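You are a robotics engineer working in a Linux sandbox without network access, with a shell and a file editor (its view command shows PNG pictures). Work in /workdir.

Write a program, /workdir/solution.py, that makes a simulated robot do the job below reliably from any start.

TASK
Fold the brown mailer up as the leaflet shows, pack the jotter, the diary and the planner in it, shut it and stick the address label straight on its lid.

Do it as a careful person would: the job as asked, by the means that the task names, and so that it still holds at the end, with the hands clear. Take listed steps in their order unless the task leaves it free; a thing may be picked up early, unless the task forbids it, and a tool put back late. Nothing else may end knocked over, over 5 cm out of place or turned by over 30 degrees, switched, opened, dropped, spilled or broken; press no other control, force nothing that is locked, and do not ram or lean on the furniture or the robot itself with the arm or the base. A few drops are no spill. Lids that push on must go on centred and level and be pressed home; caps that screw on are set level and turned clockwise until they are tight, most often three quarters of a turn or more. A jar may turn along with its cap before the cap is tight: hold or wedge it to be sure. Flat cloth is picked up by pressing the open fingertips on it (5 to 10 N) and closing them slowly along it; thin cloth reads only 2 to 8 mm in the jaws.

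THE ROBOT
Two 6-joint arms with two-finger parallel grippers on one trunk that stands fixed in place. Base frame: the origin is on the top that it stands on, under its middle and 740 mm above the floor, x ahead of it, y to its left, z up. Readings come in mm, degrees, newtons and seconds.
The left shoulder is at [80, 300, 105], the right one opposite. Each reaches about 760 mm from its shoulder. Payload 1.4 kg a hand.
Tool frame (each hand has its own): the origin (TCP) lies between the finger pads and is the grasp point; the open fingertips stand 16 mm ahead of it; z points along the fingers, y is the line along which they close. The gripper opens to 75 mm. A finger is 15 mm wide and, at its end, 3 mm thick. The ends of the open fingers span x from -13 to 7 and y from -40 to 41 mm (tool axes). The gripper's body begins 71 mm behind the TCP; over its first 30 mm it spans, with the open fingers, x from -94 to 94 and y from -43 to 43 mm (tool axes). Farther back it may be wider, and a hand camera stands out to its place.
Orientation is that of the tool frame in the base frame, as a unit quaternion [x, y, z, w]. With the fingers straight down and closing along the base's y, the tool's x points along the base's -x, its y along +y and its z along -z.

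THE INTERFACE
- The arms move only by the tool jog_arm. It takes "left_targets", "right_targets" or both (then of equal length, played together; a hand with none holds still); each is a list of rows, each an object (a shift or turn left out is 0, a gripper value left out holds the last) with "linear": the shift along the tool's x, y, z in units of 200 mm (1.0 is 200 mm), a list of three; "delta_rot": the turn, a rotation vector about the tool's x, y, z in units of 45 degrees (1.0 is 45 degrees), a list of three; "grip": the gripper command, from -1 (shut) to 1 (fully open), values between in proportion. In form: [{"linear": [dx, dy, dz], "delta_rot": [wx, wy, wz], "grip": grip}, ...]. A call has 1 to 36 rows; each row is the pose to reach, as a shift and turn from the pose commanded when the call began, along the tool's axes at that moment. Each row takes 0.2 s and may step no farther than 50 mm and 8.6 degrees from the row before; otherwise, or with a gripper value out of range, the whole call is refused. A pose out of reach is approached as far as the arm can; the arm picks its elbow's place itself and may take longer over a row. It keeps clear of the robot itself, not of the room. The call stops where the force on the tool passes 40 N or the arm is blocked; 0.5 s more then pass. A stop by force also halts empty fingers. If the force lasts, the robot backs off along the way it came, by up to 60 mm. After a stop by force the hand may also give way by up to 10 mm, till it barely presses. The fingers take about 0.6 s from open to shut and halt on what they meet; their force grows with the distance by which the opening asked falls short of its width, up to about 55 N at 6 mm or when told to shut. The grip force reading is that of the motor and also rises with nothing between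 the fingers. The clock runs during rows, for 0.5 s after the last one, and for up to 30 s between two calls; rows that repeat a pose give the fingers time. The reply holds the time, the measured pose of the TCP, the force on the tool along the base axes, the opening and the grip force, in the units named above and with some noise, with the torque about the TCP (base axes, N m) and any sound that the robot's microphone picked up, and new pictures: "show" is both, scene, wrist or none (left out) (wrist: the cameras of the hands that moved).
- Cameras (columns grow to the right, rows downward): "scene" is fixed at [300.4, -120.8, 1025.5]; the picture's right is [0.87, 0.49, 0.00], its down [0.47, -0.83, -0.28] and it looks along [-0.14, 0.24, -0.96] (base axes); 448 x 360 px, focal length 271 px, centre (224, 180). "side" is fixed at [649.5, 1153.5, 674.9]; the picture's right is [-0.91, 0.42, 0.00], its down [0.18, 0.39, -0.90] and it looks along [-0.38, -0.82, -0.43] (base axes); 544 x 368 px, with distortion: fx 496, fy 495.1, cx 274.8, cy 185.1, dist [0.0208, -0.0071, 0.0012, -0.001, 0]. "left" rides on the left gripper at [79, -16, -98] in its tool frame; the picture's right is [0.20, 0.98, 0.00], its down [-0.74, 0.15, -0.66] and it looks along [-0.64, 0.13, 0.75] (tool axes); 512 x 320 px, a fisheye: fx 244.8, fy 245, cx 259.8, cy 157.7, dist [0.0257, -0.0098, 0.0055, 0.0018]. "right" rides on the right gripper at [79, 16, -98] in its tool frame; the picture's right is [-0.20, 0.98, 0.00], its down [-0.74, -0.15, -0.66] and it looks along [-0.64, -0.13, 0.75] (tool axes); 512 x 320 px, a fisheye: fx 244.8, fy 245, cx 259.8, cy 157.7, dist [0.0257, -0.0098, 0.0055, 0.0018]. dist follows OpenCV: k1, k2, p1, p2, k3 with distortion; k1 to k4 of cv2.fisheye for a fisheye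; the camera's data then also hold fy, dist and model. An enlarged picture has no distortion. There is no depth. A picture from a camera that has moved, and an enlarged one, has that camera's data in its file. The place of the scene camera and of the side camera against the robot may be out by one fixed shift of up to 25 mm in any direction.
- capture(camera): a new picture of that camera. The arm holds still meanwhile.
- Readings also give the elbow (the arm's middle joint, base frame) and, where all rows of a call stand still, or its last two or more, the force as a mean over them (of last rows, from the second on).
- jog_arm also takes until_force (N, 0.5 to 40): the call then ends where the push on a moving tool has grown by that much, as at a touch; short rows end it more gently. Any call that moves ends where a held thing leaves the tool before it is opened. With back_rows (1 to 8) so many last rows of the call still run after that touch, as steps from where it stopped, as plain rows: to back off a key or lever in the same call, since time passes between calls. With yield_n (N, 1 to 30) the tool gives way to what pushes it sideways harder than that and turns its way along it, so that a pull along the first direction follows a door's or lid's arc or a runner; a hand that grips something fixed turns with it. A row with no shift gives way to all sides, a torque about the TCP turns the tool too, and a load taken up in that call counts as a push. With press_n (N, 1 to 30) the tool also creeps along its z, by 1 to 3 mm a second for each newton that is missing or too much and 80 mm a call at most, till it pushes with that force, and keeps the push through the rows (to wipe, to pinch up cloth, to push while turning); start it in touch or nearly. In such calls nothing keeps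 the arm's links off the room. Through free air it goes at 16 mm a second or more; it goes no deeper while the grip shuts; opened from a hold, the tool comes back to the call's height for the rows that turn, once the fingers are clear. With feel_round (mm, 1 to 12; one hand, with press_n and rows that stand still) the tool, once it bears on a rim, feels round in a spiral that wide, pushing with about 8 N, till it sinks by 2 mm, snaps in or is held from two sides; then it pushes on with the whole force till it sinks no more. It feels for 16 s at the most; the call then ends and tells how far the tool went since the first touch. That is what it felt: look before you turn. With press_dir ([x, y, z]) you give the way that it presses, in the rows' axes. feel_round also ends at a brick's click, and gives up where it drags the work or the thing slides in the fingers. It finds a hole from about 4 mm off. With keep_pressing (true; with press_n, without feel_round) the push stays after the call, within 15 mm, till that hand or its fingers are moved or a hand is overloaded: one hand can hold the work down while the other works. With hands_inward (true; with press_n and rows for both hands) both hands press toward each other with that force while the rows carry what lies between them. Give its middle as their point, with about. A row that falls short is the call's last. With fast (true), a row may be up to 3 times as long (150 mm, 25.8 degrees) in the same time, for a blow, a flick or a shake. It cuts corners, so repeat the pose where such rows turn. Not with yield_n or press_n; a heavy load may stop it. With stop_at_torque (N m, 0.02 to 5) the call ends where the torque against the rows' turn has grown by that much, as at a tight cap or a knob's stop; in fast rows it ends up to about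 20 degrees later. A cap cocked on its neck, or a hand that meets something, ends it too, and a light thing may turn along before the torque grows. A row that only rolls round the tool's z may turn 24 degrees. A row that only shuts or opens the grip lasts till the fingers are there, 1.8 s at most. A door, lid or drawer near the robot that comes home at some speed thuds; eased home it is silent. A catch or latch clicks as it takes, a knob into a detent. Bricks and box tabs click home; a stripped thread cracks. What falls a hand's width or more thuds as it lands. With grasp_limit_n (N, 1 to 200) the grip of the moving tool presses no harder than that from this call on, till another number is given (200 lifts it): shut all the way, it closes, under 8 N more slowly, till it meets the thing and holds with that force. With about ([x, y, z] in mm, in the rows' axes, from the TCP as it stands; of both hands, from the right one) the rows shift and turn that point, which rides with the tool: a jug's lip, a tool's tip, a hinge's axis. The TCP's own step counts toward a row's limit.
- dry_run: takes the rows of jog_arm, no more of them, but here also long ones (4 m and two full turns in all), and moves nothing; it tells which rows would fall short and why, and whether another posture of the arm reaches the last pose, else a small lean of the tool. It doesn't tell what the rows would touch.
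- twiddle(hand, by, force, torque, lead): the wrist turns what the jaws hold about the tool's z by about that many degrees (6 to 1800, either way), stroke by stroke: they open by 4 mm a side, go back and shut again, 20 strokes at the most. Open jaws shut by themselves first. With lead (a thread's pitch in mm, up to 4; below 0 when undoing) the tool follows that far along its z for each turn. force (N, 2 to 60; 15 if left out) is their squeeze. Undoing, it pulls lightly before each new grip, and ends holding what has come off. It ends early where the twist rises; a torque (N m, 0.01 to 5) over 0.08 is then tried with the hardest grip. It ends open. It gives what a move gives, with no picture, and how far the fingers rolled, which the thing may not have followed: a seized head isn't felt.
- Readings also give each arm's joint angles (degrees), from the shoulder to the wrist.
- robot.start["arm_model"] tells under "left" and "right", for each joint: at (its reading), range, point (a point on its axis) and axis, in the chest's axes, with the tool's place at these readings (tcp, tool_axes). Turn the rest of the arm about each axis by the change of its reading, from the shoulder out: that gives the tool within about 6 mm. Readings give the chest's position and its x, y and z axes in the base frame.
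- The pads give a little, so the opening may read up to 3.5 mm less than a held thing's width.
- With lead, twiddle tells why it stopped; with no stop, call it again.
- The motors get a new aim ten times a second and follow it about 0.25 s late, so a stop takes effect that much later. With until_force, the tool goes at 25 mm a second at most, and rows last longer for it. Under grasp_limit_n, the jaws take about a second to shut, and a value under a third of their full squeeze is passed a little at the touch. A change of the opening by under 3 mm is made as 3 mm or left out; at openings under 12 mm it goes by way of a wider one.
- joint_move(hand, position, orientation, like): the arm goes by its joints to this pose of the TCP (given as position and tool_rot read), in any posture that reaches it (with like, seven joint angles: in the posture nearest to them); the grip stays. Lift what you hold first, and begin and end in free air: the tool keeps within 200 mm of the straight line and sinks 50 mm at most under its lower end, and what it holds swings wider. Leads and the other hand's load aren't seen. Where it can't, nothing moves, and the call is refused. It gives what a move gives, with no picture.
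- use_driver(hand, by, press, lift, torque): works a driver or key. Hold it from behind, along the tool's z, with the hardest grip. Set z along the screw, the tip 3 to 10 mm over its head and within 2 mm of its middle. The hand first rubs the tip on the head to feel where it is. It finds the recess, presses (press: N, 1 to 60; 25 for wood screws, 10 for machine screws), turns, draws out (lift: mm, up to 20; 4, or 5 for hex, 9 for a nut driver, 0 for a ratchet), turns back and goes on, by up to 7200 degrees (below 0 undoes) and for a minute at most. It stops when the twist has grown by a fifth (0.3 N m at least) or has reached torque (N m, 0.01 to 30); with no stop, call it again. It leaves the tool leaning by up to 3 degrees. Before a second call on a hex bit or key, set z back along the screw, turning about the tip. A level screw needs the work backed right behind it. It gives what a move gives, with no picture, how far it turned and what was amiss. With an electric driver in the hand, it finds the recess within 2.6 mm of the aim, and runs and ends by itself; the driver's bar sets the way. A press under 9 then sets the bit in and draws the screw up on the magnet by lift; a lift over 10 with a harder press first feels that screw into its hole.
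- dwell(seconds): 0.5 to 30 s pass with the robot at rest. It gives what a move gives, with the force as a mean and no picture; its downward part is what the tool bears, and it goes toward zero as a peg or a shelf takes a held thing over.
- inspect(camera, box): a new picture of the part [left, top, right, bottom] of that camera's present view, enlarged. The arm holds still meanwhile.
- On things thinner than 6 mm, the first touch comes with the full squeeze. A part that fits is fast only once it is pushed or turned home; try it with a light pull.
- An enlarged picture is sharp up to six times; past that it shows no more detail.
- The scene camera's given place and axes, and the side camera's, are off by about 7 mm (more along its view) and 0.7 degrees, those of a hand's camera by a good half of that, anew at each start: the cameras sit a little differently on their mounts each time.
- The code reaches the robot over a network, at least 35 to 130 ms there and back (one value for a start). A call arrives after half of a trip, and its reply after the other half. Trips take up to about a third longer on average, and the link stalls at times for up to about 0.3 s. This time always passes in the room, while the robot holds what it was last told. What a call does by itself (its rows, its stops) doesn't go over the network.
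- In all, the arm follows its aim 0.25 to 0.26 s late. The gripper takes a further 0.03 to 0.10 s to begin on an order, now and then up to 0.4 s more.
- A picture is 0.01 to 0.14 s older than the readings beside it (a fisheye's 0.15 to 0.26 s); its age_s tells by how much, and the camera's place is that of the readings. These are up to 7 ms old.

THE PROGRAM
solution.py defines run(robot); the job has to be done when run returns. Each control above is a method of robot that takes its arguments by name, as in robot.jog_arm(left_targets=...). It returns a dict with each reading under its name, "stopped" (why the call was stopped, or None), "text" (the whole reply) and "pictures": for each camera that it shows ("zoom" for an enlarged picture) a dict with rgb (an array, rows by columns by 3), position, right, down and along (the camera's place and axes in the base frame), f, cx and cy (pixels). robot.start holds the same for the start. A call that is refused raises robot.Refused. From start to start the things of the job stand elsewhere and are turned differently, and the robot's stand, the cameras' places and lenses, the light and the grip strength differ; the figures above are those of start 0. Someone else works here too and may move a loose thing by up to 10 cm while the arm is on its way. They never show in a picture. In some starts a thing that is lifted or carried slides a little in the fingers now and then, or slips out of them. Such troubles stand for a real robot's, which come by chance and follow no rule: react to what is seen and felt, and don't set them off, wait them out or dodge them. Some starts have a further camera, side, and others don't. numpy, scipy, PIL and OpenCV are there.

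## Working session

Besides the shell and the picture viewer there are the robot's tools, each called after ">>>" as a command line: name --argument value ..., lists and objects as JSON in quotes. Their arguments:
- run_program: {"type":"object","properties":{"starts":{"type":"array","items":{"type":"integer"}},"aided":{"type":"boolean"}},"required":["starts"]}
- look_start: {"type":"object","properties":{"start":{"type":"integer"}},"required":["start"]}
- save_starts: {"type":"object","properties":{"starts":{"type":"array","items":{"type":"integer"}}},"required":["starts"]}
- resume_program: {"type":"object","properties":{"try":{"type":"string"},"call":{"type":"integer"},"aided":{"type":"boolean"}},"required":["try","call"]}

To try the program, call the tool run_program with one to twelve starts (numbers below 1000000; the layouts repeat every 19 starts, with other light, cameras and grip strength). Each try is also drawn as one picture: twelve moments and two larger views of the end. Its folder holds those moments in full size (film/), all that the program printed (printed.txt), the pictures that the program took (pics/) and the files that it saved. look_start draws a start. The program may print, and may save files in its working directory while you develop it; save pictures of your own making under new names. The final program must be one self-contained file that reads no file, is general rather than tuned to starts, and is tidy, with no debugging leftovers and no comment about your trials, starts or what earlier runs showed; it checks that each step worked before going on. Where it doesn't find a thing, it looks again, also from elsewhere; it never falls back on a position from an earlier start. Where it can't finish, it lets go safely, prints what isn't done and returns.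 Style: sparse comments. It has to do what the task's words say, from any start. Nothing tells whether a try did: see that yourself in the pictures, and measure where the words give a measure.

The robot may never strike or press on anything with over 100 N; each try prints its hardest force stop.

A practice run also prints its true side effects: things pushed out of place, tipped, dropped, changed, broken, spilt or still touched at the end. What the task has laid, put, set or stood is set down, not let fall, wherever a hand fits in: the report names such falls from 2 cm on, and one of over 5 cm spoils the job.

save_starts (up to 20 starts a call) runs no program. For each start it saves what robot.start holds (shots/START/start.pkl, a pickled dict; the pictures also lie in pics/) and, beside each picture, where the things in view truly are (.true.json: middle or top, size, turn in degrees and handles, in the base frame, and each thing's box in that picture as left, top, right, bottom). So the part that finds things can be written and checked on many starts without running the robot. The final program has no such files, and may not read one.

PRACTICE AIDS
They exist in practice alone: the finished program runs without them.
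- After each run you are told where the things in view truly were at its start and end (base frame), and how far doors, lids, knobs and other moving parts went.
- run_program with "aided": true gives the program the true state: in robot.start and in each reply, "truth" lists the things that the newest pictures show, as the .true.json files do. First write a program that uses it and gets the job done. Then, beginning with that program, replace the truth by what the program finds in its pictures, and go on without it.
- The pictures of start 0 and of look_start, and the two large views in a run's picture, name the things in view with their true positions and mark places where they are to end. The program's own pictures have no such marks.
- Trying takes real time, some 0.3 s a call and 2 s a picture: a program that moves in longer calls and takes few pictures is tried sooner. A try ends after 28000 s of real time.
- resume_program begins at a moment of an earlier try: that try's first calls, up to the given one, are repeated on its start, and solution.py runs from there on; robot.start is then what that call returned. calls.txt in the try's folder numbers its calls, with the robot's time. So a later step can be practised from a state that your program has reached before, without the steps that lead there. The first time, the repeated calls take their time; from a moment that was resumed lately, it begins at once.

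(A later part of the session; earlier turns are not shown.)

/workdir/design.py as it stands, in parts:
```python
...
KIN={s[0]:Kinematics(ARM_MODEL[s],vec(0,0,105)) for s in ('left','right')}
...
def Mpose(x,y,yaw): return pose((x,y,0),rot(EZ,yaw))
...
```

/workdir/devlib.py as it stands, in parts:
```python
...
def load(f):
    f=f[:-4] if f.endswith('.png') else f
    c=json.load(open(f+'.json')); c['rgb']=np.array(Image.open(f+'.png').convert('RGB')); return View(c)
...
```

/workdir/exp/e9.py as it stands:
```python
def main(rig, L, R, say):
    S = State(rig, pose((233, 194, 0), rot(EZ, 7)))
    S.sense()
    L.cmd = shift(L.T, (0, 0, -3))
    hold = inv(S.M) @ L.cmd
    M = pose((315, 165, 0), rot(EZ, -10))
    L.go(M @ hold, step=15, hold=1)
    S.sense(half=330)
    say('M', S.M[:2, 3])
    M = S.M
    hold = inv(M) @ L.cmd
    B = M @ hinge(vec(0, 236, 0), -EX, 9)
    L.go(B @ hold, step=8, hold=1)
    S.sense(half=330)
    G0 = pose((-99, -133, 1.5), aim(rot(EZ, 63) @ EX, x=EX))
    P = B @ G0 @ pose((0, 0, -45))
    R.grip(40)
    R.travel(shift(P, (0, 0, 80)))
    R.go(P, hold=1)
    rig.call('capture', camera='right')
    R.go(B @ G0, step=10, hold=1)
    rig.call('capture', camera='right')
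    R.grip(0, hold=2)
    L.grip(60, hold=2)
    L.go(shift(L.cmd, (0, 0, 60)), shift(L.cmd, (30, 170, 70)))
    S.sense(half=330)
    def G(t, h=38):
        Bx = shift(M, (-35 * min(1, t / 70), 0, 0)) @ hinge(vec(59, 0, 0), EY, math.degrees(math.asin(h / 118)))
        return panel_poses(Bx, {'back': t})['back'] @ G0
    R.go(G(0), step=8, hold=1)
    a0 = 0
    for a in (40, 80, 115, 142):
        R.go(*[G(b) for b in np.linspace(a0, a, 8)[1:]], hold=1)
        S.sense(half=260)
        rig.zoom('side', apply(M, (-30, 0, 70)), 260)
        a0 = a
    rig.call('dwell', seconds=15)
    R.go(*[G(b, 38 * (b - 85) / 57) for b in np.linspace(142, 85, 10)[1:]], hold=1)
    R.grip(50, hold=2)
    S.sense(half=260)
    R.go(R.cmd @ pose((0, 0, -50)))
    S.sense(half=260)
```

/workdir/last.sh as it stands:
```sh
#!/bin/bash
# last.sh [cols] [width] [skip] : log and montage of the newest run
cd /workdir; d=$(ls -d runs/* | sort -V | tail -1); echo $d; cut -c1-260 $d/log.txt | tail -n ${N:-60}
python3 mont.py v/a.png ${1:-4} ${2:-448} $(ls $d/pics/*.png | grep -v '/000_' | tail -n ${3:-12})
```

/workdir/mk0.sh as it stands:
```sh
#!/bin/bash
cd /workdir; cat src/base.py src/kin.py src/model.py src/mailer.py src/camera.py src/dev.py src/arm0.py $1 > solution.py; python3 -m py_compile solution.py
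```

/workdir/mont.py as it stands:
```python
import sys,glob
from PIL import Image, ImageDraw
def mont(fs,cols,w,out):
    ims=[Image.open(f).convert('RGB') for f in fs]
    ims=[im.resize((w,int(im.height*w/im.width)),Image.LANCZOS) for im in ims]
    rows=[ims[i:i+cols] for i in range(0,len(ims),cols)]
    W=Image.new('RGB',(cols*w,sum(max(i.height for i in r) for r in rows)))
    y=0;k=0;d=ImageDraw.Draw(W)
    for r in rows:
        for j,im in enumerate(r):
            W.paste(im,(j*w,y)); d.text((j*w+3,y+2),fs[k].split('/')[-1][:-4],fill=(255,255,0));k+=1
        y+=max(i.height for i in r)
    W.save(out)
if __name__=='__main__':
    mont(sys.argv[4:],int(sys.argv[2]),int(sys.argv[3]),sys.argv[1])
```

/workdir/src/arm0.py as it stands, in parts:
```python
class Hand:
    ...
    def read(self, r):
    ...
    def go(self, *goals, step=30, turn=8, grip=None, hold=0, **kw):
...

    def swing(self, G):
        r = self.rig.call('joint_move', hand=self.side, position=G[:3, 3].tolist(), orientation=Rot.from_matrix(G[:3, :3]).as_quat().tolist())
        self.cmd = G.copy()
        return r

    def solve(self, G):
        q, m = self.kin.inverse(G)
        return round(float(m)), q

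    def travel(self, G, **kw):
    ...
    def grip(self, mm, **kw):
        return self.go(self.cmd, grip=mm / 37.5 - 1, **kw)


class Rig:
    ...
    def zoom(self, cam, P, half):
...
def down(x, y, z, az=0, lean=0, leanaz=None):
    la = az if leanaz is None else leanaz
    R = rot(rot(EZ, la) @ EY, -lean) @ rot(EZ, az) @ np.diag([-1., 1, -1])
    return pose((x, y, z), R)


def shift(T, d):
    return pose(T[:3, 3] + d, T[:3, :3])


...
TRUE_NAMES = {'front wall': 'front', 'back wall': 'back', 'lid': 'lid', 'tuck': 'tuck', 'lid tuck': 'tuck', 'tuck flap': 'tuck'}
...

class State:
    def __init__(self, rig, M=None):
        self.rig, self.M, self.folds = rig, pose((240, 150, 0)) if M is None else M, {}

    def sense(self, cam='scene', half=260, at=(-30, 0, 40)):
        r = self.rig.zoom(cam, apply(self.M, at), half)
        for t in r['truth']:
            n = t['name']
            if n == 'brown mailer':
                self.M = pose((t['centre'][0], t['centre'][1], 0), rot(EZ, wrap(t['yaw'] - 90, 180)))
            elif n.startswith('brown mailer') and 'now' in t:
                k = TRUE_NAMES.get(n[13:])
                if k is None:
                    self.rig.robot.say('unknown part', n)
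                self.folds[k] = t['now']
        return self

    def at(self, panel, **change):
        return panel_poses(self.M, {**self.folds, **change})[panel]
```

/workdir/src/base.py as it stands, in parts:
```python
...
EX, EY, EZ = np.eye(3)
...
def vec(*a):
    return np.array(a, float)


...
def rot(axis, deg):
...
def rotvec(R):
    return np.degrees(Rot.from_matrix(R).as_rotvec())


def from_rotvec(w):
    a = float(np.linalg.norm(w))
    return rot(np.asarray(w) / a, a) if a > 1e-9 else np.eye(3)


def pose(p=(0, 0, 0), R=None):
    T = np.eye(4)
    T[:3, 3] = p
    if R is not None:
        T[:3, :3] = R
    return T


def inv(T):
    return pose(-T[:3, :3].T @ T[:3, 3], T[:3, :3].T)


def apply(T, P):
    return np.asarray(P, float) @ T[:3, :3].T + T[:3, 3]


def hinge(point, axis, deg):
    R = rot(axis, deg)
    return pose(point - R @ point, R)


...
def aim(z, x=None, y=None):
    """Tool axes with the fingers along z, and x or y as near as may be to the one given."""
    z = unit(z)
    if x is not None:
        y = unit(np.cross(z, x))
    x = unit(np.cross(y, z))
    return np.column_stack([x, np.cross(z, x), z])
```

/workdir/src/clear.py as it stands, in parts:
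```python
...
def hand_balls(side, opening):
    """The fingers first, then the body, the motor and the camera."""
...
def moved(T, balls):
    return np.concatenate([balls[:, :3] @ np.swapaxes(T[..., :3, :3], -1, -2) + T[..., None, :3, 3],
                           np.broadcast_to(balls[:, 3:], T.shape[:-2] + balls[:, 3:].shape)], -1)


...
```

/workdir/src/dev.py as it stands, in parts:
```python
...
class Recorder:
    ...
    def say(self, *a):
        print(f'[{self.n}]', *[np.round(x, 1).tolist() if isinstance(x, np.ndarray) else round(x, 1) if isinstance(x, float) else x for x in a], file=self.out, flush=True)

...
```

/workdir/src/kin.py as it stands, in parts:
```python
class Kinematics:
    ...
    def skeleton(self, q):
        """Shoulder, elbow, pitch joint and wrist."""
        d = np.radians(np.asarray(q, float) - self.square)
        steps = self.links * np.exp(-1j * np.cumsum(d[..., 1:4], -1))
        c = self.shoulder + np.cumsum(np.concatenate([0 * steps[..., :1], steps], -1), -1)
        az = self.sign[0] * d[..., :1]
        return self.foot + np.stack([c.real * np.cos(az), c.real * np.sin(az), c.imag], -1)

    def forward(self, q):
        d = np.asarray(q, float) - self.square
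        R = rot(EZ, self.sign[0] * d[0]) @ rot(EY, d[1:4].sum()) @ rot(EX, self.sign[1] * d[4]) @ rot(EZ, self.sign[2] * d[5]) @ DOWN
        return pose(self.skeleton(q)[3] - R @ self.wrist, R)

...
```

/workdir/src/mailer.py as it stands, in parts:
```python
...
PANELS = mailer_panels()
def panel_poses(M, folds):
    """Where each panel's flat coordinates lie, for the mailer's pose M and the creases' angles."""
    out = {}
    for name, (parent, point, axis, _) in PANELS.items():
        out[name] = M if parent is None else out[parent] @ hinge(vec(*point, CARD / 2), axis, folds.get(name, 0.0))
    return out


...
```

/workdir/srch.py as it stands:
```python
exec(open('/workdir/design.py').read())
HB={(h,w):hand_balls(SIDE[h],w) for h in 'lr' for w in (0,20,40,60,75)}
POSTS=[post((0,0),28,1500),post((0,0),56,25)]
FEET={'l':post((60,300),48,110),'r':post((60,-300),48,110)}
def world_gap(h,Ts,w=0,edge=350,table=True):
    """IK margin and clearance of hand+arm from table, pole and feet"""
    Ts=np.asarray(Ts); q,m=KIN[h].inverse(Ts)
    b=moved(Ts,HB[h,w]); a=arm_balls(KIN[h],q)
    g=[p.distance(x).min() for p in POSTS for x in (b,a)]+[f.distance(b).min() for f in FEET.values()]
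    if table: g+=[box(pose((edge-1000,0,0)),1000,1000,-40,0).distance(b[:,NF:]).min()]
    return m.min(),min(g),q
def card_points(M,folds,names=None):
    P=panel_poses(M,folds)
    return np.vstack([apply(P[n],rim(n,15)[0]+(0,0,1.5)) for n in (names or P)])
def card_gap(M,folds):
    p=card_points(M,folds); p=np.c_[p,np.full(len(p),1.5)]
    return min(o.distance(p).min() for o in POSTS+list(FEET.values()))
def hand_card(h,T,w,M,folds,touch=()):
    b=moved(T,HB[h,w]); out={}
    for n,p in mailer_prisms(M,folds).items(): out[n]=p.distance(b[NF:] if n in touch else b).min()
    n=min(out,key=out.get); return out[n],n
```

View /workdir/v/a.png

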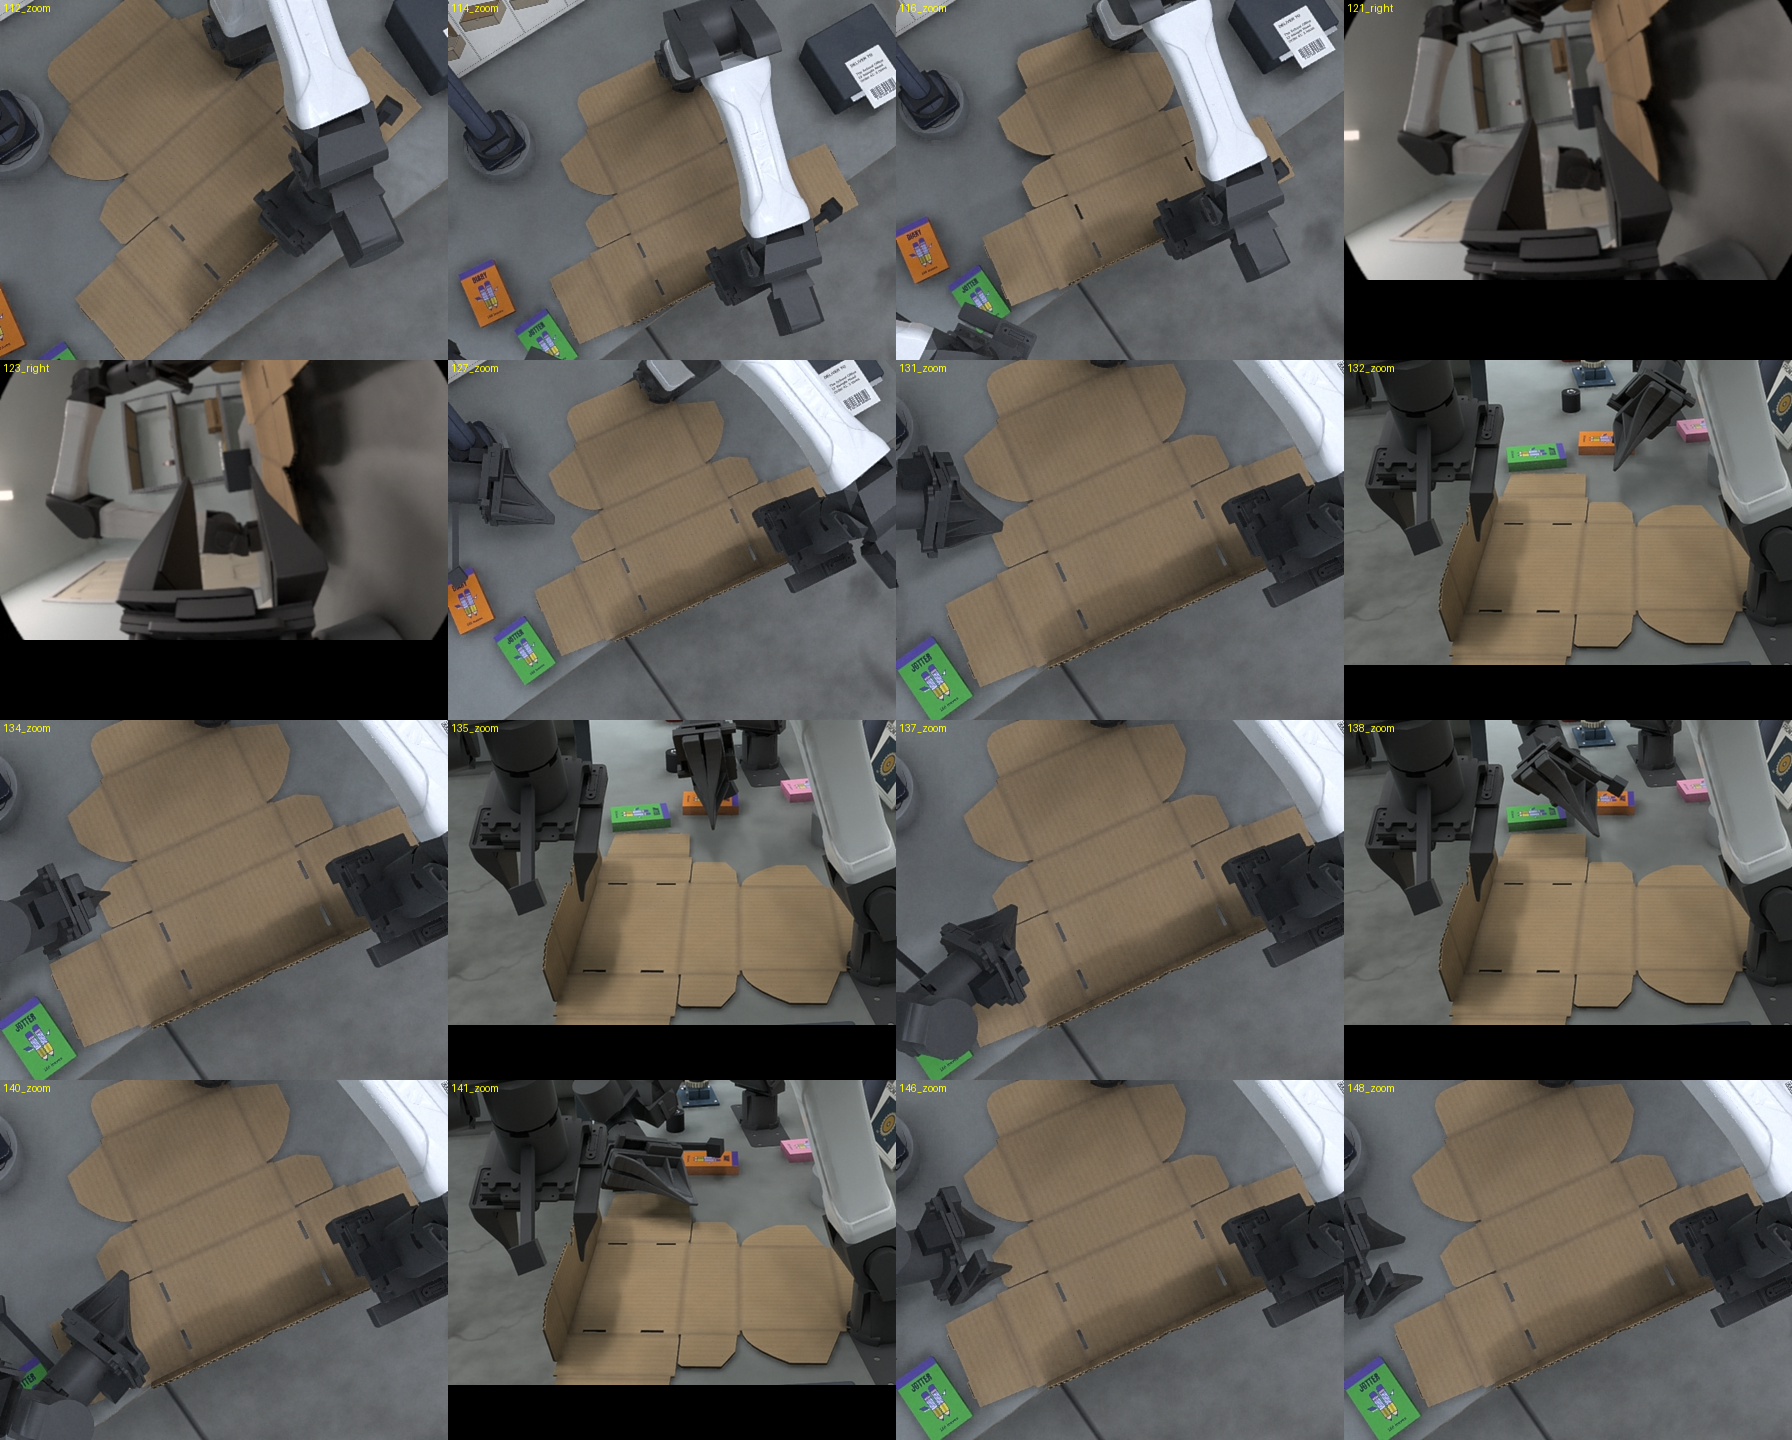

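```bash
cd /workdir && cat > /tmp/s3.py <<'E'
exec(open('/workdir/srch.py').read())
for q in ([100,-10,160,-48,136,-85],[101,-3,163,-58,136,-85],[99,4,163,-65,135,-86],[90,22,160,-82,125,-67]):
    q=np.array(q,float); print(q, KIN['r'].skeleton(q).round().tolist())
    T=KIN['r'].forward(q); b=moved(T,hand_balls('right',40)); d=np.hypot(b[:,0],b[:,1])-b[:,3]; print('  hand to pole axis',d.min().round(),b[d.argmin()].round())
import pickle
L=pickle.load(open('/workdir/runs/019_start9/log.pkl','rb'))
for n,kw,r in L:
    for k in r:
        if 'out of reach' in k: print(r[k])
E
python3 /tmp/s3.py
```

```text
[100. -10. 160. -48. 136. -85.] [[57.0, -280.0, 105.0], [64.0, -325.0, 365.0], [34.0, -154.0, 183.0], [22.0, -82.0, 167.0]]
  hand to pole axis 35.0 [ 47.   9. 113.  13.]
[101.  -3. 163. -58. 136. -85.] [[56.0, -280.0, 105.0], [59.0, -294.0, 369.0], [32.0, -156.0, 159.0], [18.0, -85.0, 143.0]]
  hand to pole axis 29.0 [42.  7. 89. 13.]
[ 99.   4. 163. -65. 135. -86.] [[57.0, -280.0, 105.0], [54.0, -262.0, 368.0], [36.0, -150.0, 143.0], [25.0, -78.0, 128.0]]
  hand to pole axis 35.0 [ 51. -43. 121.  32.]
[ 90.  22. 160. -82. 125. -67.] [[60.0, -280.0, 105.0], [60.0, -181.0, 350.0], [60.0, -130.0, 103.0], [60.0, -57.0, 90.0]]
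  hand to pole axis 49.0 [ 60. -56.  90.  33.]
row 1 (row 1: the arm would meet the robot's body; short by 3.0 mm and 0.0 degrees)
row 3 (row 3: the arm would meet the robot's body; short by 12.0 mm and 0.0 degrees)
row 6 (row 6: joint 4 at its end (1 is at the shoulder); short by 31.0 mm and 0.0 degrees)
```

```bash
cd /workdir && sed -i 's/POSTS=\[post((0,0),28,1500),post((0,0),56,25)\]/POSTS=[post((0,0),40,1500),post((0,0),58,25)]/' srch.py && cat > /tmp/s2.py <<'E'
exec(open('/workdir/srch.py').read())
def boxpose(M,h): return M@hinge(vec(59,0,0),EY,math.degrees(math.asin(h/118)))
res=[]
for az,px,py in ((62,-100,-134),(68,-98,-132)):
  G0=pose((px,py,1.5),aim(rot(EZ,az)@EX,x=EX))
  for yaw in range(-15,31,5):
    best=None
    for x in (300,320,340):
      for y in range(100,221,20):
        M=Mpose(x,y,yaw)
        B=M@hinge(vec(0,236,0),-EX,10)
        Ts=[B@G0@pose((0,0,-35)),B@G0]
        for t in (0,20,45,70,90,110,130,145):
          Ts.append(panel_poses(boxpose(shift(M,(-45*min(1,t/70),0,0)),45),{'back':t})['back']@G0)
        m,g,q=world_gap('r',Ts,w=40,table=False)
        cg=min(card_gap(B,{'front':85}),card_gap(boxpose(M,45),{'front':85}))
        zmin=(lambda b:(b[...,2]-b[...,3]).min())(moved(np.array(Ts),HB['r',40]))
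        sc=min(m,g/2,(cg+20)/2)
        if best is None or sc>best[0]: best=(sc,x,y,m,g,cg,zmin)
    print(az,yaw,np.round(best))
E
python3 /tmp/s2.py
```

```text
62 -15 [  4. 340. 120.   6.  10. -12.  12.]
62 -10 [  3. 340. 140.   3.  21. -14.  12.]
62 -5 [  1. 320. 160.   1.  16. -16.  12.]
62 0 [ -1. 340. 180.  -1.  48. -13.  12.]
62 5 [  0. 340. 200.   0.  63.  -9.  12.]
62 10 [  3. 340. 220.   3.  79.  -5.  12.]
62 15 [ -2. 300. 220.  -2.  66. -23.  12.]
62 20 [-39. 300. 100. -39.  52. -19.  12.]
62 25 [-50. 300. 100. -50.  77. -22.  12.]
62 30 [-59. 300. 220. -59. 123.  -0.  12.]
68 -15 [  3. 340. 120.   3.  20. -12.  11.]
68 -10 [  1. 300. 140.   3.   2. -17.  11.]
68 -5 [  0. 320. 220.   8.  19. -19.  11.]
68 0 [ -0. 340. 180.  -0.  60. -13.  11.]
68 5 [  2. 340. 200.   2.  76.  -9.  11.]
68 10 [  5. 340. 220.   5.  92.  -5.  11.]
68 15 [  3. 340. 220.   3. 112. -11.  11.]
68 20 [ -7. 300. 220.  -7.  93. -20.  11.]
68 25 [-44. 300. 100. -44.  96. -22.  11.]
68 30 [-57. 300. 220. -57. 130.  -0.  11.]
```

```bash
cd /workdir && cat > /tmp/s2.py <<'E'
exec(open('/workdir/srch.py').read())
def boxpose(M,b): return M@hinge(vec(59,0,0),EY,b)
for az,px,py in ((64,-100,-134),):
 for tau in (14,20,26):
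  G0=pose((px,py,1.5),aim(rot(EZ,az)@EX,x=EX))
  for yaw in range(-15,21,5):
    best=None
    for x in (300,320,340):
      for y in range(100,221,20):
        M=Mpose(x,y,yaw)
        B=M@hinge(vec(0,236,0),-EX,tau)
        Ts=[B@G0@pose((0,0,-35)),B@G0]
        for t,b in ((0,40),(20,35),(45,30),(70,25),(90,22),(110,22),(130,22),(145,22)):
          Ts.append(panel_poses(boxpose(shift(M,(-45*min(1,t/70),0,0)),b),{'back':t})['back']@G0)
        m,g,q=world_gap('r',Ts,w=40,table=False)
        cg=min(card_gap(B,{'front':85}),card_gap(boxpose(M,40),{'front':85}))
        zmin=(lambda b:(b[...,2]-b[...,3]).min())(moved(np.array(Ts),HB['r',40]))
        sc=min(m,g/2,(cg+20)/1.5)
        if best is None or sc>best[0]: best=(sc,x,y,m,g,cg,zmin)
    print(tau,yaw,np.round(best))
print('far ear')
G0=pose((-100,134,1.5),aim(rot(EZ,-64)@EX,x=EX))
for yaw in range(135,181,15):
  for y in (100,140,180):
    best=None
    for x in range(200,321,20):
        M=Mpose(x,y,yaw)
        B=M@hinge(vec(0,-236,0),EX,10)
        Ts=[B@G0@pose((0,0,-35)),B@G0]
        for t in (0,20,45,70,90,110,130,145):
          Ts.append(panel_poses(boxpose(M,20),{'back':t})['back']@G0)
        m,g,q=world_gap('r',Ts,w=40,table=False)
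        sc=min(m,g/2)
        if best is None or sc>best[0]: best=(sc,x,y,m,g)
    print(yaw,np.round(best))
E
python3 /tmp/s2.py
```

```text
14 -15 [  6. 320. 100.   7.  12.  -3.  12.]
14 -10 [  4. 320. 120.   4.  23.  -3.  12.]
14 -5 [  4. 340. 140.   4.  53.   2.  12.]
14 0 [  4. 340. 160.   4.  66.   4.  12.]
14 5 [  5. 340. 200.   5.  75. -11.  12.]
14 10 [  4. 340. 200.   4.  95.  -5.  12.]
14 15 [ -4. 300. 200.   1.  76. -26.  12.]
14 20 [-37. 300. 100. -37.  60. -19.  12.]
20 -15 [  9. 340. 100.  12.  19.   0.  12.]
20 -10 [ 10. 340. 120.  10.  34.  -2.  12.]
20 -5 [  9. 320. 140.   9.  32.  -4.  12.]
20 0 [  7. 320. 160.   7.  44.  -5.  12.]
20 5 [  5. 320. 120.   5.  76.  11.  12.]
20 10 [  4. 340. 200.   4.  92.  -4.  12.]
20 15 [ -7. 320. 220.  -3.  91. -30.  12.]
20 20 [-37. 300. 100. -37.  84. -19.  12.]
26 -15 [  7. 340. 100.  12.  13.  -5.  12.]
26 -10 [  9. 320. 100.   9.  19.   5.  12.]
26 -5 [  8. 340. 140.   8.  39.  -8.  12.]
26 0 [  7. 320. 160.   7.  39.  -7.  12.]
26 5 [  6. 300. 100.   6.  56.  -5.  12.]
26 10 [  4. 340. 200.   4.  92.  -6.  12.]
26 15 [ -7. 320. 220.  -3.  91. -31.  12.]
26 20 [-37. 300. 100. -37. 107. -20.  12.]
far ear
135 [ -5. 320. 100.  10. -10.]
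135 [ -5. 320. 140.   9. -11.]
135 [ -7. 320. 180.  11. -15.]
150 [  3. 240. 100.   7.   7.]
150 [  6. 300. 140.   6.  16.]
150 [ 10. 320. 180.  12.  19.]
165 [-12. 320. 100. -12. 113.]
165 [ -4. 320. 140.  -4.  99.]
165 [  3. 320. 180.   3.  85.]
180 [-23. 260. 100. -23.  88.]
180 [-11. 260. 140. -11.  92.]
180 [ -1. 280. 180.  -1. 109.]
```

```bash
cd /workdir && python3 - <<'E'
s=open('exp/e9.py').read()
s=s.replace("L.cmd = shift(L.T, (0, 0, -3))","L.cmd = shift(L.T, (0, 0, 3))").replace("pose((315, 165, 0), rot(EZ, -10))","pose((325, 168, 0), rot(EZ, -2))")
s=s.replace("-EX, 9)","-EX, 20)").replace("pose((0, 0, -45))","pose((0, 0, -35))").replace("rot(EZ, 63)","rot(EZ, 64)")
s=s.replace("""    def G(t, h=38):
        Bx = shift(M, (-35 * min(1, t / 70), 0, 0)) @ hinge(vec(59, 0, 0), EY, math.degrees(math.asin(h / 118)))""","""    def G(t, k=1):
        Bx = shift(M, (-45 * min(1, t / 70), 0, 0)) @ hinge(vec(59, 0, 0), EY, k * np.interp(t, (0, 90), (38, 23)))""")
s=s.replace("G(b, 38 * (b - 85) / 57) for b in np.linspace(142, 85, 10)[1:]], hold=1)","G(b) for b in np.linspace(142, 85, 10)[1:]], hold=1)\n    S.sense()\n    R.go(G(85, .75), hold=1)")
s=s.replace("L.go(shift(L.cmd, (0, 0, 60)), shift(L.cmd, (30, 170, 70)))","L.go(L.cmd @ pose((0, 0, -45)))\n    L.travel(down(330, 400, 140))")
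open('exp/e9.py','w').write(s)
E
./mk0.sh exp/e9.py
```

```text
(no output)
```

>>> resume_program --try "016_start9" --call 86 --aided true

```text
start 9: the program ran to its end; ended at 213 s after 39 calls; force stops 0; side effects: none; picture: runs/020_start9/film.png
truly, at the start (base frame, mm): brown mailer middle [257.0, 202.0, 2.0], turned 94.0 degrees; jotter middle [284.0, -107.0, 8.0], turned 90.0 degrees; brown mailer inside top [253.0, 202.0, 3.0], turned 94.0 degrees; diary middle [173.0, -138.0, 8.0], turned 80.0 degrees; planner middle [7.0, -160.0, 8.0], turned 92.0 degrees; address label middle [253.0, 509.0, 75.0], turned 85.0 degrees; brown mailer right front ear middle [338.0, 330.0, 2.0], turned to -0.0 degrees (shut 90.0, open 0.0); brown mailer front wall middle [348.0, 209.0, 2.0], turned to -0.0 degrees (shut 90.0, open 0.0); brown mailer right outer wall middle [247.0, 333.0, 2.0], turned to -0.0 degrees (shut 90.0, open 0.0); brown mailer right wall top middle [244.0, 369.0, 2.0], turned to 0.0 degrees (shut 90.0, open 0.0); spare roller middle [208.0, -300.0, 17.0], turned 90.0 degrees; brown mailer right inner wall middle [241.0, 404.0, 2.0], turned to 0.0 degrees (shut 90.0, open 0.0); brown mailer left front ear middle [357.0, 89.0, 2.0], turned to -0.0 degrees (shut 90.0, open 0.0); brown mailer right back ear middle [158.0, 316.0, 2.0], turned to 0.0 degrees (shut 90.0, open 0.0); brown mailer back wall middle [166.0, 195.0, 2.0], turned to -0.0 degrees (shut 90.0, open 0.0); brown mailer left outer wall middle [267.0, 72.0, 2.0], turned to -0.0 degrees (shut 90.0, open 0.0)
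truly, at the end (base frame, mm): brown mailer middle [327.0, 185.0, 2.0], turned 88.0 degrees; jotter middle [284.0, -107.0, 8.0], turned 90.0 degrees; brown mailer inside top [323.0, 185.0, 3.0], turned 88.0 degrees; diary middle [173.0, -138.0, 8.0], turned 80.0 degrees; planner middle [7.0, -160.0, 8.0], turned 92.0 degrees; address label middle [253.0, 509.0, 75.0], turned 85.0 degrees; brown mailer left back ear middle [232.0, 67.0, 2.0], turned to 0.5 degrees (shut 90.0, open 0.0); brown mailer left inner wall middle [319.0, -16.0, 9.0], turned to -1.3 degrees (shut 90.0, open 0.0); brown mailer right inner wall middle [334.0, 387.0, 4.0], turned to 1.0 degrees (shut 90.0, open 0.0); brown mailer left wall top middle [321.0, 18.0, 2.0], turned to 12.3 degrees (shut 90.0, open 0.0); brown mailer right wall top middle [333.0, 352.0, 2.0], turned to 0.9 degrees (shut 90.0, open 0.0); brown mailer left outer wall middle [322.0, 54.0, 2.0], turned to -0.1 degrees (shut 90.0, open 0.0); brown mailer left lid wing middle [141.0, 81.0, 2.0], turned to 0.1 degrees (shut 90.0, open 0.0); brown mailer right front ear middle [396.0, 304.0, 32.0], turned to -0.6 degrees (shut 90.0, open 0.0); brown mailer right outer wall middle [332.0, 316.0, 2.0], turned to 0.5 degrees (shut 90.0, open 0.0); brown mailer right back ear middle [241.0, 310.0, 2.0], turned to 1.2 degrees (shut 90.0, open 0.0)
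truly, parts that move: brown mailer right front ear turns from 90 (shut) to 0 (open) degrees: -0 at the start, -1.2 to -0 on the way, -0.6 at the end; brown mailer front wall turns from 90 (shut) to 0 (open) degrees: -0 at the start, -0 to 88.8 on the way, 80.3 at the end; brown mailer right outer wall turns from 90 (shut) to 0 (open) degrees: -0 at the start, -0 to 2.3 on the way, 0.5 at the end; brown mailer right wall top turns from 90 (shut) to 0 (open) degrees: 0 at the start, 0 to 4.7 on the way, 0.9 at the end; brown mailer right inner wall turns from 90 (shut) to 0 (open) degrees: 0 at the start, 0 to 4.1 on the way, 1 at the end; brown mailer left front ear turns from 90 (shut) to 0 (open) degrees: -0 at the start, -1.3 to -0 on the way, -1.2 at the end; brown mailer right back ear turns from 90 (shut) to 0 (open) degrees: 0 at the start, 0 to 1.2 on the way, 1.2 at the end; brown mailer back wall turns from 90 (shut) to 0 (open) degrees: -0 at the start, -0.8 to 0.8 on the way, -0.8 at the end
```

```bash
cd /workdir && ./last.sh 4 400 16
```

```text
runs/020_start9
[3] zoom scene M[233, 194, 2] yaw97 tilt0 FW=89 RFE=-1 LFE=-1
[4] jog_a l 160.3 [370.9, 217.3, 41.6] F [-4.5, 1.5, 5.6] M [-8.0, 23.0, 2.0] q [14.0, 16.0, 104.0, 61.0, 75.0, -77.0] o 2.2 
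[5] zoom scene M[306, 171, 2] yaw89 tilt0 FW=85 RFE=-1 LFE=-1
[5] M [306.0, 171.0]
[6] jog_a l 162.9 [386.3, 244.6, 99.9] F [-0.1, -0.4, 0.0] M [29.0, -1.0, -3.0] q [-0.0, 14.0, 96.0, 73.0, 56.0, -94.0] o 2.2 
[7] zoom scene M[324, 185, 70] yaw87 tilt21 FW=82 RFE=-1 ROW=2 RWT=5 RIW=4 LFE=-1 RBE=1
[8] jog_a r 164.1 [331.4, -153.2, 118.5] F [-0.4, -0.0, -0.1] M [3.0, 0.0, 2.0] q [30.0, 19.0, 84.0, 78.0, 92.0, -0.0] o 39.5 
[8] travel margin 27 minz 115.6 21
[9] jog_a r 168.9 [189.2, 32.9, 219.1] F [0.1, 3.4, 1.7] M [4.0, 7.0, 7.0] q [86.0, -28.0, 143.0, -5.0, 114.0, -91.0] o 39.5 
[10] jog_a r 170.2 [188.6, 32.7, 141.0] F [-0.8, 0.0, 1.9] M [-1.0, -2.0, -2.0] q [86.0, -18.0, 157.0, -29.0, 113.0, -91.0] o 39.5 
[12] jog_a r 171.9 [204.8, 62.4, 128.0] F [-1.2, -2.9, 0.0] M [-3.0, 0.0, 0.0] q [83.0, -7.0, 153.0, -36.0, 110.0, -92.0] o 39.5 
[14] jog_a r 173.3 [205.5, 62.7, 128.8] F [-0.7, -1.0, -0.6] M [5.0, -1.0, -4.0] q [83.0, -7.0, 153.0, -36.0, 110.0, -92.0] o 0.0 
[15] jog_a l 175.0 [387.2, 242.4, 101.8] F [-1.4, -0.4, -1.1] M [4.0, -4.0, 0.0] q [-0.0, 14.0, 95.0, 74.0, 55.0, -94.0] o 60.5 
[16] jog_a l 176.0 [388.2, 266.3, 140.5] F [-3.5, -0.1, -1.5] M [1.0, -4.0, 2.0] q [-4.0, 15.0, 85.0, 86.0, 56.0, -99.0] o 60.5 
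[16] travel margin 8 minz 137.7 17
[17] jog_a l 180.0 [329.6, 400.1, 134.7] F [1.8, 0.2, 0.8] M [-4.0, 4.0, -8.0] q [-18.0, 12.0, 88.0, 79.0, 90.0, -18.0] o 60.5 
[18] zoom scene M[327, 185, 2] yaw88 tilt0 RIW=1 RWT=1 LWT=12 BW=-1 LIW=-1
[19] jog_a r 182.3 [238.1, 39.9, 101.0] F [-0.1, 1.5, -0.3] M [-1.0, -3.0, -2.0] q [68.0, -10.0, 157.0, -42.0, 90.0, -55.0] o 0.0 
[20] jog_a r 184.5 [224.1, 38.7, 102.4] F [-1.1, -0.7, -0.4] M [3.0, -5.0, -3.0] q [59.0, -14.0, 146.0, -16.0, 71.0, -30.0] o 0.0 
[21] zoom scene M[327, 185, 2] yaw88 tilt0 RIW=1 LWT=12 LIW=-1 RWT=1 LFE=-1
[22] zoom side M[327, 185, 2] yaw88 tilt0 RIW=1 LWT=12 LIW=-1 RWT=1 LFE=-1
[23] jog_a r 186.8 [221.5, 38.5, 90.8] F [-1.8, -1.5, 1.1] M [2.0, -3.0, 3.0] q [48.0, -4.0, 138.0, -9.0, 48.0, -9.0] o 0.0 
[24] zoom scene M[327, 185, 2] yaw88 tilt0 LWT=12 RIW=1 LIW=-1 RWT=1 BW=-1
[25] zoom side M[327, 185, 2] yaw88 tilt0 LWT=12 RIW=1 LIW=-1 RWT=1 BW=-1
[26] jog_a r 189.1 [239.6, 38.1, 74.6] F [0.3, -0.7, 2.1] M [-5.0, 4.0, 1.0] q [38.0, 14.0, 130.0, -11.0, 26.0, 12.0] o 0.0 
[27] zoom scene M[327, 185, 2] yaw88 tilt0 LWT=12 LIW=-1 RIW=1 RWT=1 LFE=-1
[28] zoom side M[327, 185, 2] yaw88 tilt0 LWT=12 LIW=-1 RIW=1 RWT=1 LFE=-1
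[29] jog_a r 191.3 [248.2, 38.8, 58.9] F [-1.5, -0.9, 1.5] M [-1.0, -2.0, -6.0] q [35.0, 30.0, 129.0, -38.0, 13.0, 46.0] o 0.0 
[30] zoom scene M[327, 185, 2] yaw88 tilt0 LWT=12 LIW=-1 RIW=1 LFE=-1 RWT=1 BW=-1
[31] zoom side M[327, 185, 2] yaw88 tilt0 LWT=12 LIW=-1 RIW=1 LFE=-1 RWT=1 BW=-1
[33] jog_a r 209.6 [222.4, 38.0, 88.0] F [1.2, 1.5, 0.6] M [-2.0, 2.0, 2.0] q [46.0, -2.0, 137.0, -9.0, 44.0, -6.0] o 0.0 
[34] zoom scene M[327, 185, 2] yaw88 tilt0 LWT=12 LIW=-1 RIW=1 RWT=1 BW=-1
[35] jog_a r 210.6 [213.6, 37.5, 77.3] F [3.2, 2.4, 0.4] M [-1.0, 3.0, 3.0] q [49.0, -4.0, 141.0, -13.0, 49.0, -9.0] o 0.0 
[36] jog_a r 212.2 [214.1, 37.8, 77.8] F [-0.1, -0.6, -0.4] M [5.0, -4.0, 1.0] q [50.0, -4.0, 141.0, -13.0, 50.0, -9.0] o 50.1 
[37] zoom scene M[327, 185, 2] yaw88 tilt0 LWT=12 LIW=-1 RIW=1 RWT=1 BW=-1
[38] jog_a r 213.2 [218.8, -6.4, 99.1] F [2.0, 0.9, 0.1] M [4.0, -4.0, -3.0] q [42.0, -14.0, 143.0, -1.0, 44.0, -15.0] o 50.1 
[39] zoom scene M[327, 185, 2] yaw88 tilt0 LIW=-1 RIW=1 LWT=12 RWT=1 RBE=1
```

View /workdir/v/a.png

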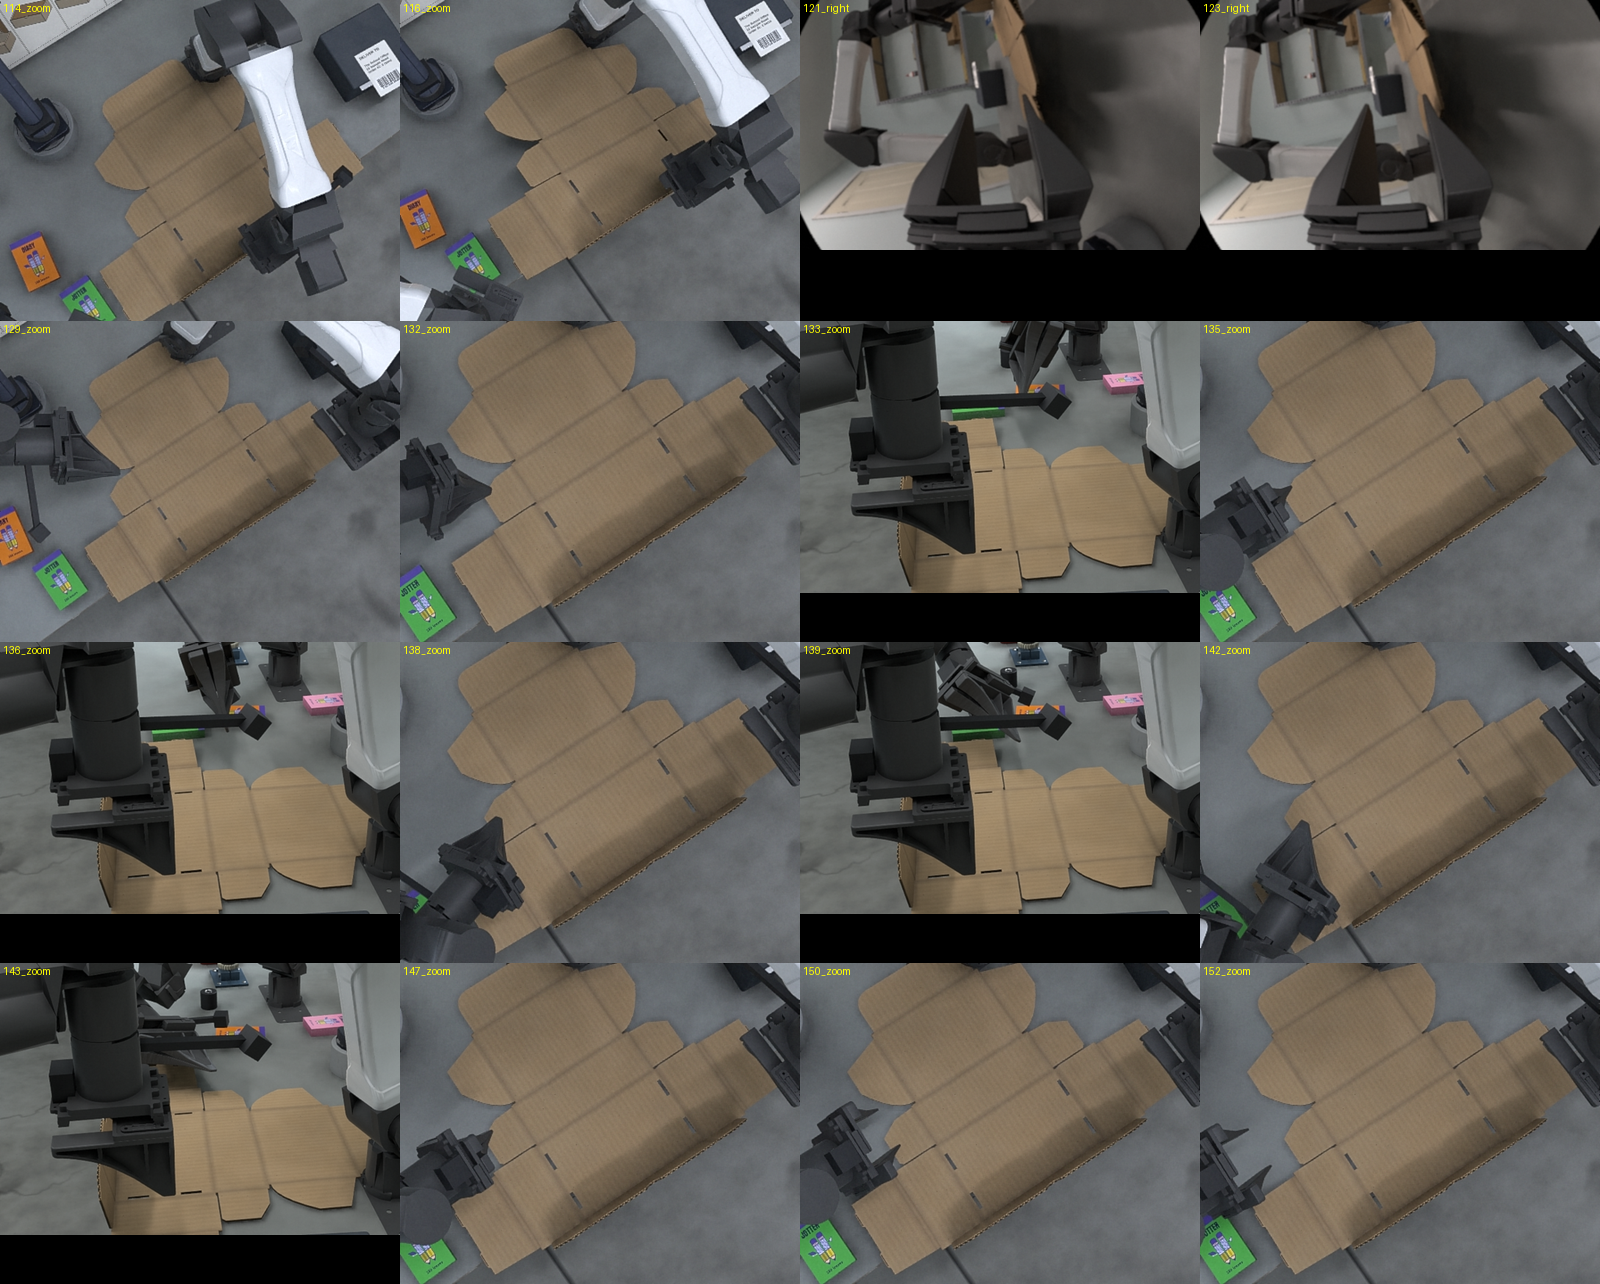

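```bash
cd /workdir && python3 - <<'E'
s=open('src/arm0.py').read()
a=s.index("class State:")
s=s[:a]+'''def true_state(truth, M0, folds0):
    folds, lines, centre, yaw = dict(folds0), [], None, None
    for t in truth:
        n = t['name']
        if n == 'brown mailer':
            centre, yaw = np.array(t['centre']), t['yaw'] - 90
        elif n.startswith('brown mailer') and 'now' in t:
            k = TRUE_NAMES[n[13:]]
            folds[k] = t['now']
            lines.append((k, np.array(t['pivot']), np.array(t['axis'])))

    def make(p):
        return pose(p[:3], from_rotvec(p[3:]) @ M0[:3, :3])

    def errors(p):
        M = make(p)
        P = panel_poses(M, folds)
        out = [0.01 * (p[:3] - M0[:3, 3]), 0.01 * p[3:]]
        if centre is not None:
            out.append(apply(M, (0, 0, 1.5)) - centre)
        for k, pivot, axis in lines:
            parent, point, a, _ = PANELS[k]
            a = P[parent][:3, :3] @ a
            out += [np.cross(apply(P[parent], (*point, 1.5)) - pivot, a), 80 * (a - axis)]
        return np.concatenate(out)
    fit = least_squares(errors, np.r_[M0[:3, 3], 0.01, 0.01, 0.01], loss='soft_l1')
    return make(fit.x), folds


class State:
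    def __init__(self, rig, M=None):
        self.rig, self.M, self.folds = rig, pose((240, 150, 0)) if M is None else M, {}

    def sense(self, cam='scene', half=260, at=(-30, 0, 40)):
        r = self.rig.zoom(cam, apply(self.M, at), half)
        self.M, self.folds = true_state(r['truth'], self.M, self.folds)
        return self

    def flat(self):
        return pose((*self.M[:2, 3], 0), rot(EZ, math.degrees(math.atan2(-self.M[0, 1], self.M[1, 1]))))

    def at(self, panel, **change):
        return panel_poses(self.M, {**self.folds, **change})[panel]
'''
s=s.replace('''    def swing(self, G):''','''    def settle(self, G, times=2):
        for _ in range(times):
            d = G[:3, 3] - self.T[:3, 3]
            if np.linalg.norm(d) > 2.5:
                self.go(shift(self.cmd, d), hold=1)

    def swing(self, G):''')
open('src/arm0.py','w').write(s)
s=open('exp/e9.py').read()
s=s.replace("""    M = S.M
    hold = inv(M) @ L.cmd
""","")
s=s.replace("""    S.sense(half=330)
    say('M', S.M[:2, 3])
""","")
s=s.replace("L.go(B @ hold, step=8, hold=1)","L.go(B @ hinge(vec(59, 0, 0), EY, 10) @ hold, step=8, hold=1)")
s=s.replace("    P = B @ G0 @","    B = S.at('back ear-')\n    say('ear', B[:3, 3], rotvec(B[:3, :3]), R.solve(B @ G0))\n    P = B @ G0 @")
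s=s.replace("    L.grip(60, hold=2)","    if R.opening < 1:\n        return\n    L.grip(60, hold=2)")
open('exp/e9.py','w').write(s)
E
grep -n "TRUE_NAMES" src/arm0.py | head -3; python3 - <<'E'
import pickle
L=pickle.load(open('/workdir/runs/020_start9/log.pkl','rb'))
print({t['name'] for n,k,r in L for t in r.get('truth',[])})
E
./mk0.sh exp/e9.py
```

```text
176:TRUE_NAMES = {'front wall': 'front', 'back wall': 'back', 'lid': 'lid', 'tuck': 'tuck', 'lid tuck': 'tuck', 'tuck flap': 'tuck'}
179:        TRUE_NAMES[f'{_w} {_a}'] = _b + _s
189:            k = TRUE_NAMES[n[13:]]
{'brown mailer left lid wing', 'brown mailer right outer wall', 'brown mailer right wall top', 'brown mailer left front ear', 'brown mailer left wall top', 'brown mailer right back ear', 'brown mailer back wall', 'brown mailer right front ear', 'brown mailer front wall', 'diary', 'brown mailer inside', 'address label', 'brown mailer', 'brown mailer left back ear', 'jotter', 'brown mailer left inner wall', 'planner', 'brown mailer left outer wall', 'brown mailer right inner wall'}
```

```bash
cd /workdir && python3 - <<'E'
import json,glob
names=set()
for f in glob.glob('shots/*/pics/*.true.json'):
    for t in json.load(open(f))['things']: names.add(t['name'])
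print(sorted(names))
E
sed -i "s/k = TRUE_NAMES\[n\[13:\]\]/k = TRUE_NAMES.get(n[13:]) or ('tuck' if 'tuck' in n else 'lid')/" src/arm0.py; ./mk0.sh exp/e9.py
```

```text
['address label', 'brown mailer', 'brown mailer back wall', 'brown mailer front wall', 'brown mailer inside', 'brown mailer left front ear', 'brown mailer left inner wall', 'brown mailer left outer wall', 'brown mailer right back ear', 'brown mailer right front ear', 'brown mailer right inner wall', 'brown mailer right outer wall', 'brown mailer right wall top', 'diary', 'jotter', 'label feeder', 'nylon spacer', 'planner', 'rubber roller', 'spare roller', 'spindle nut', 'steel collar', 'worn roller']
```

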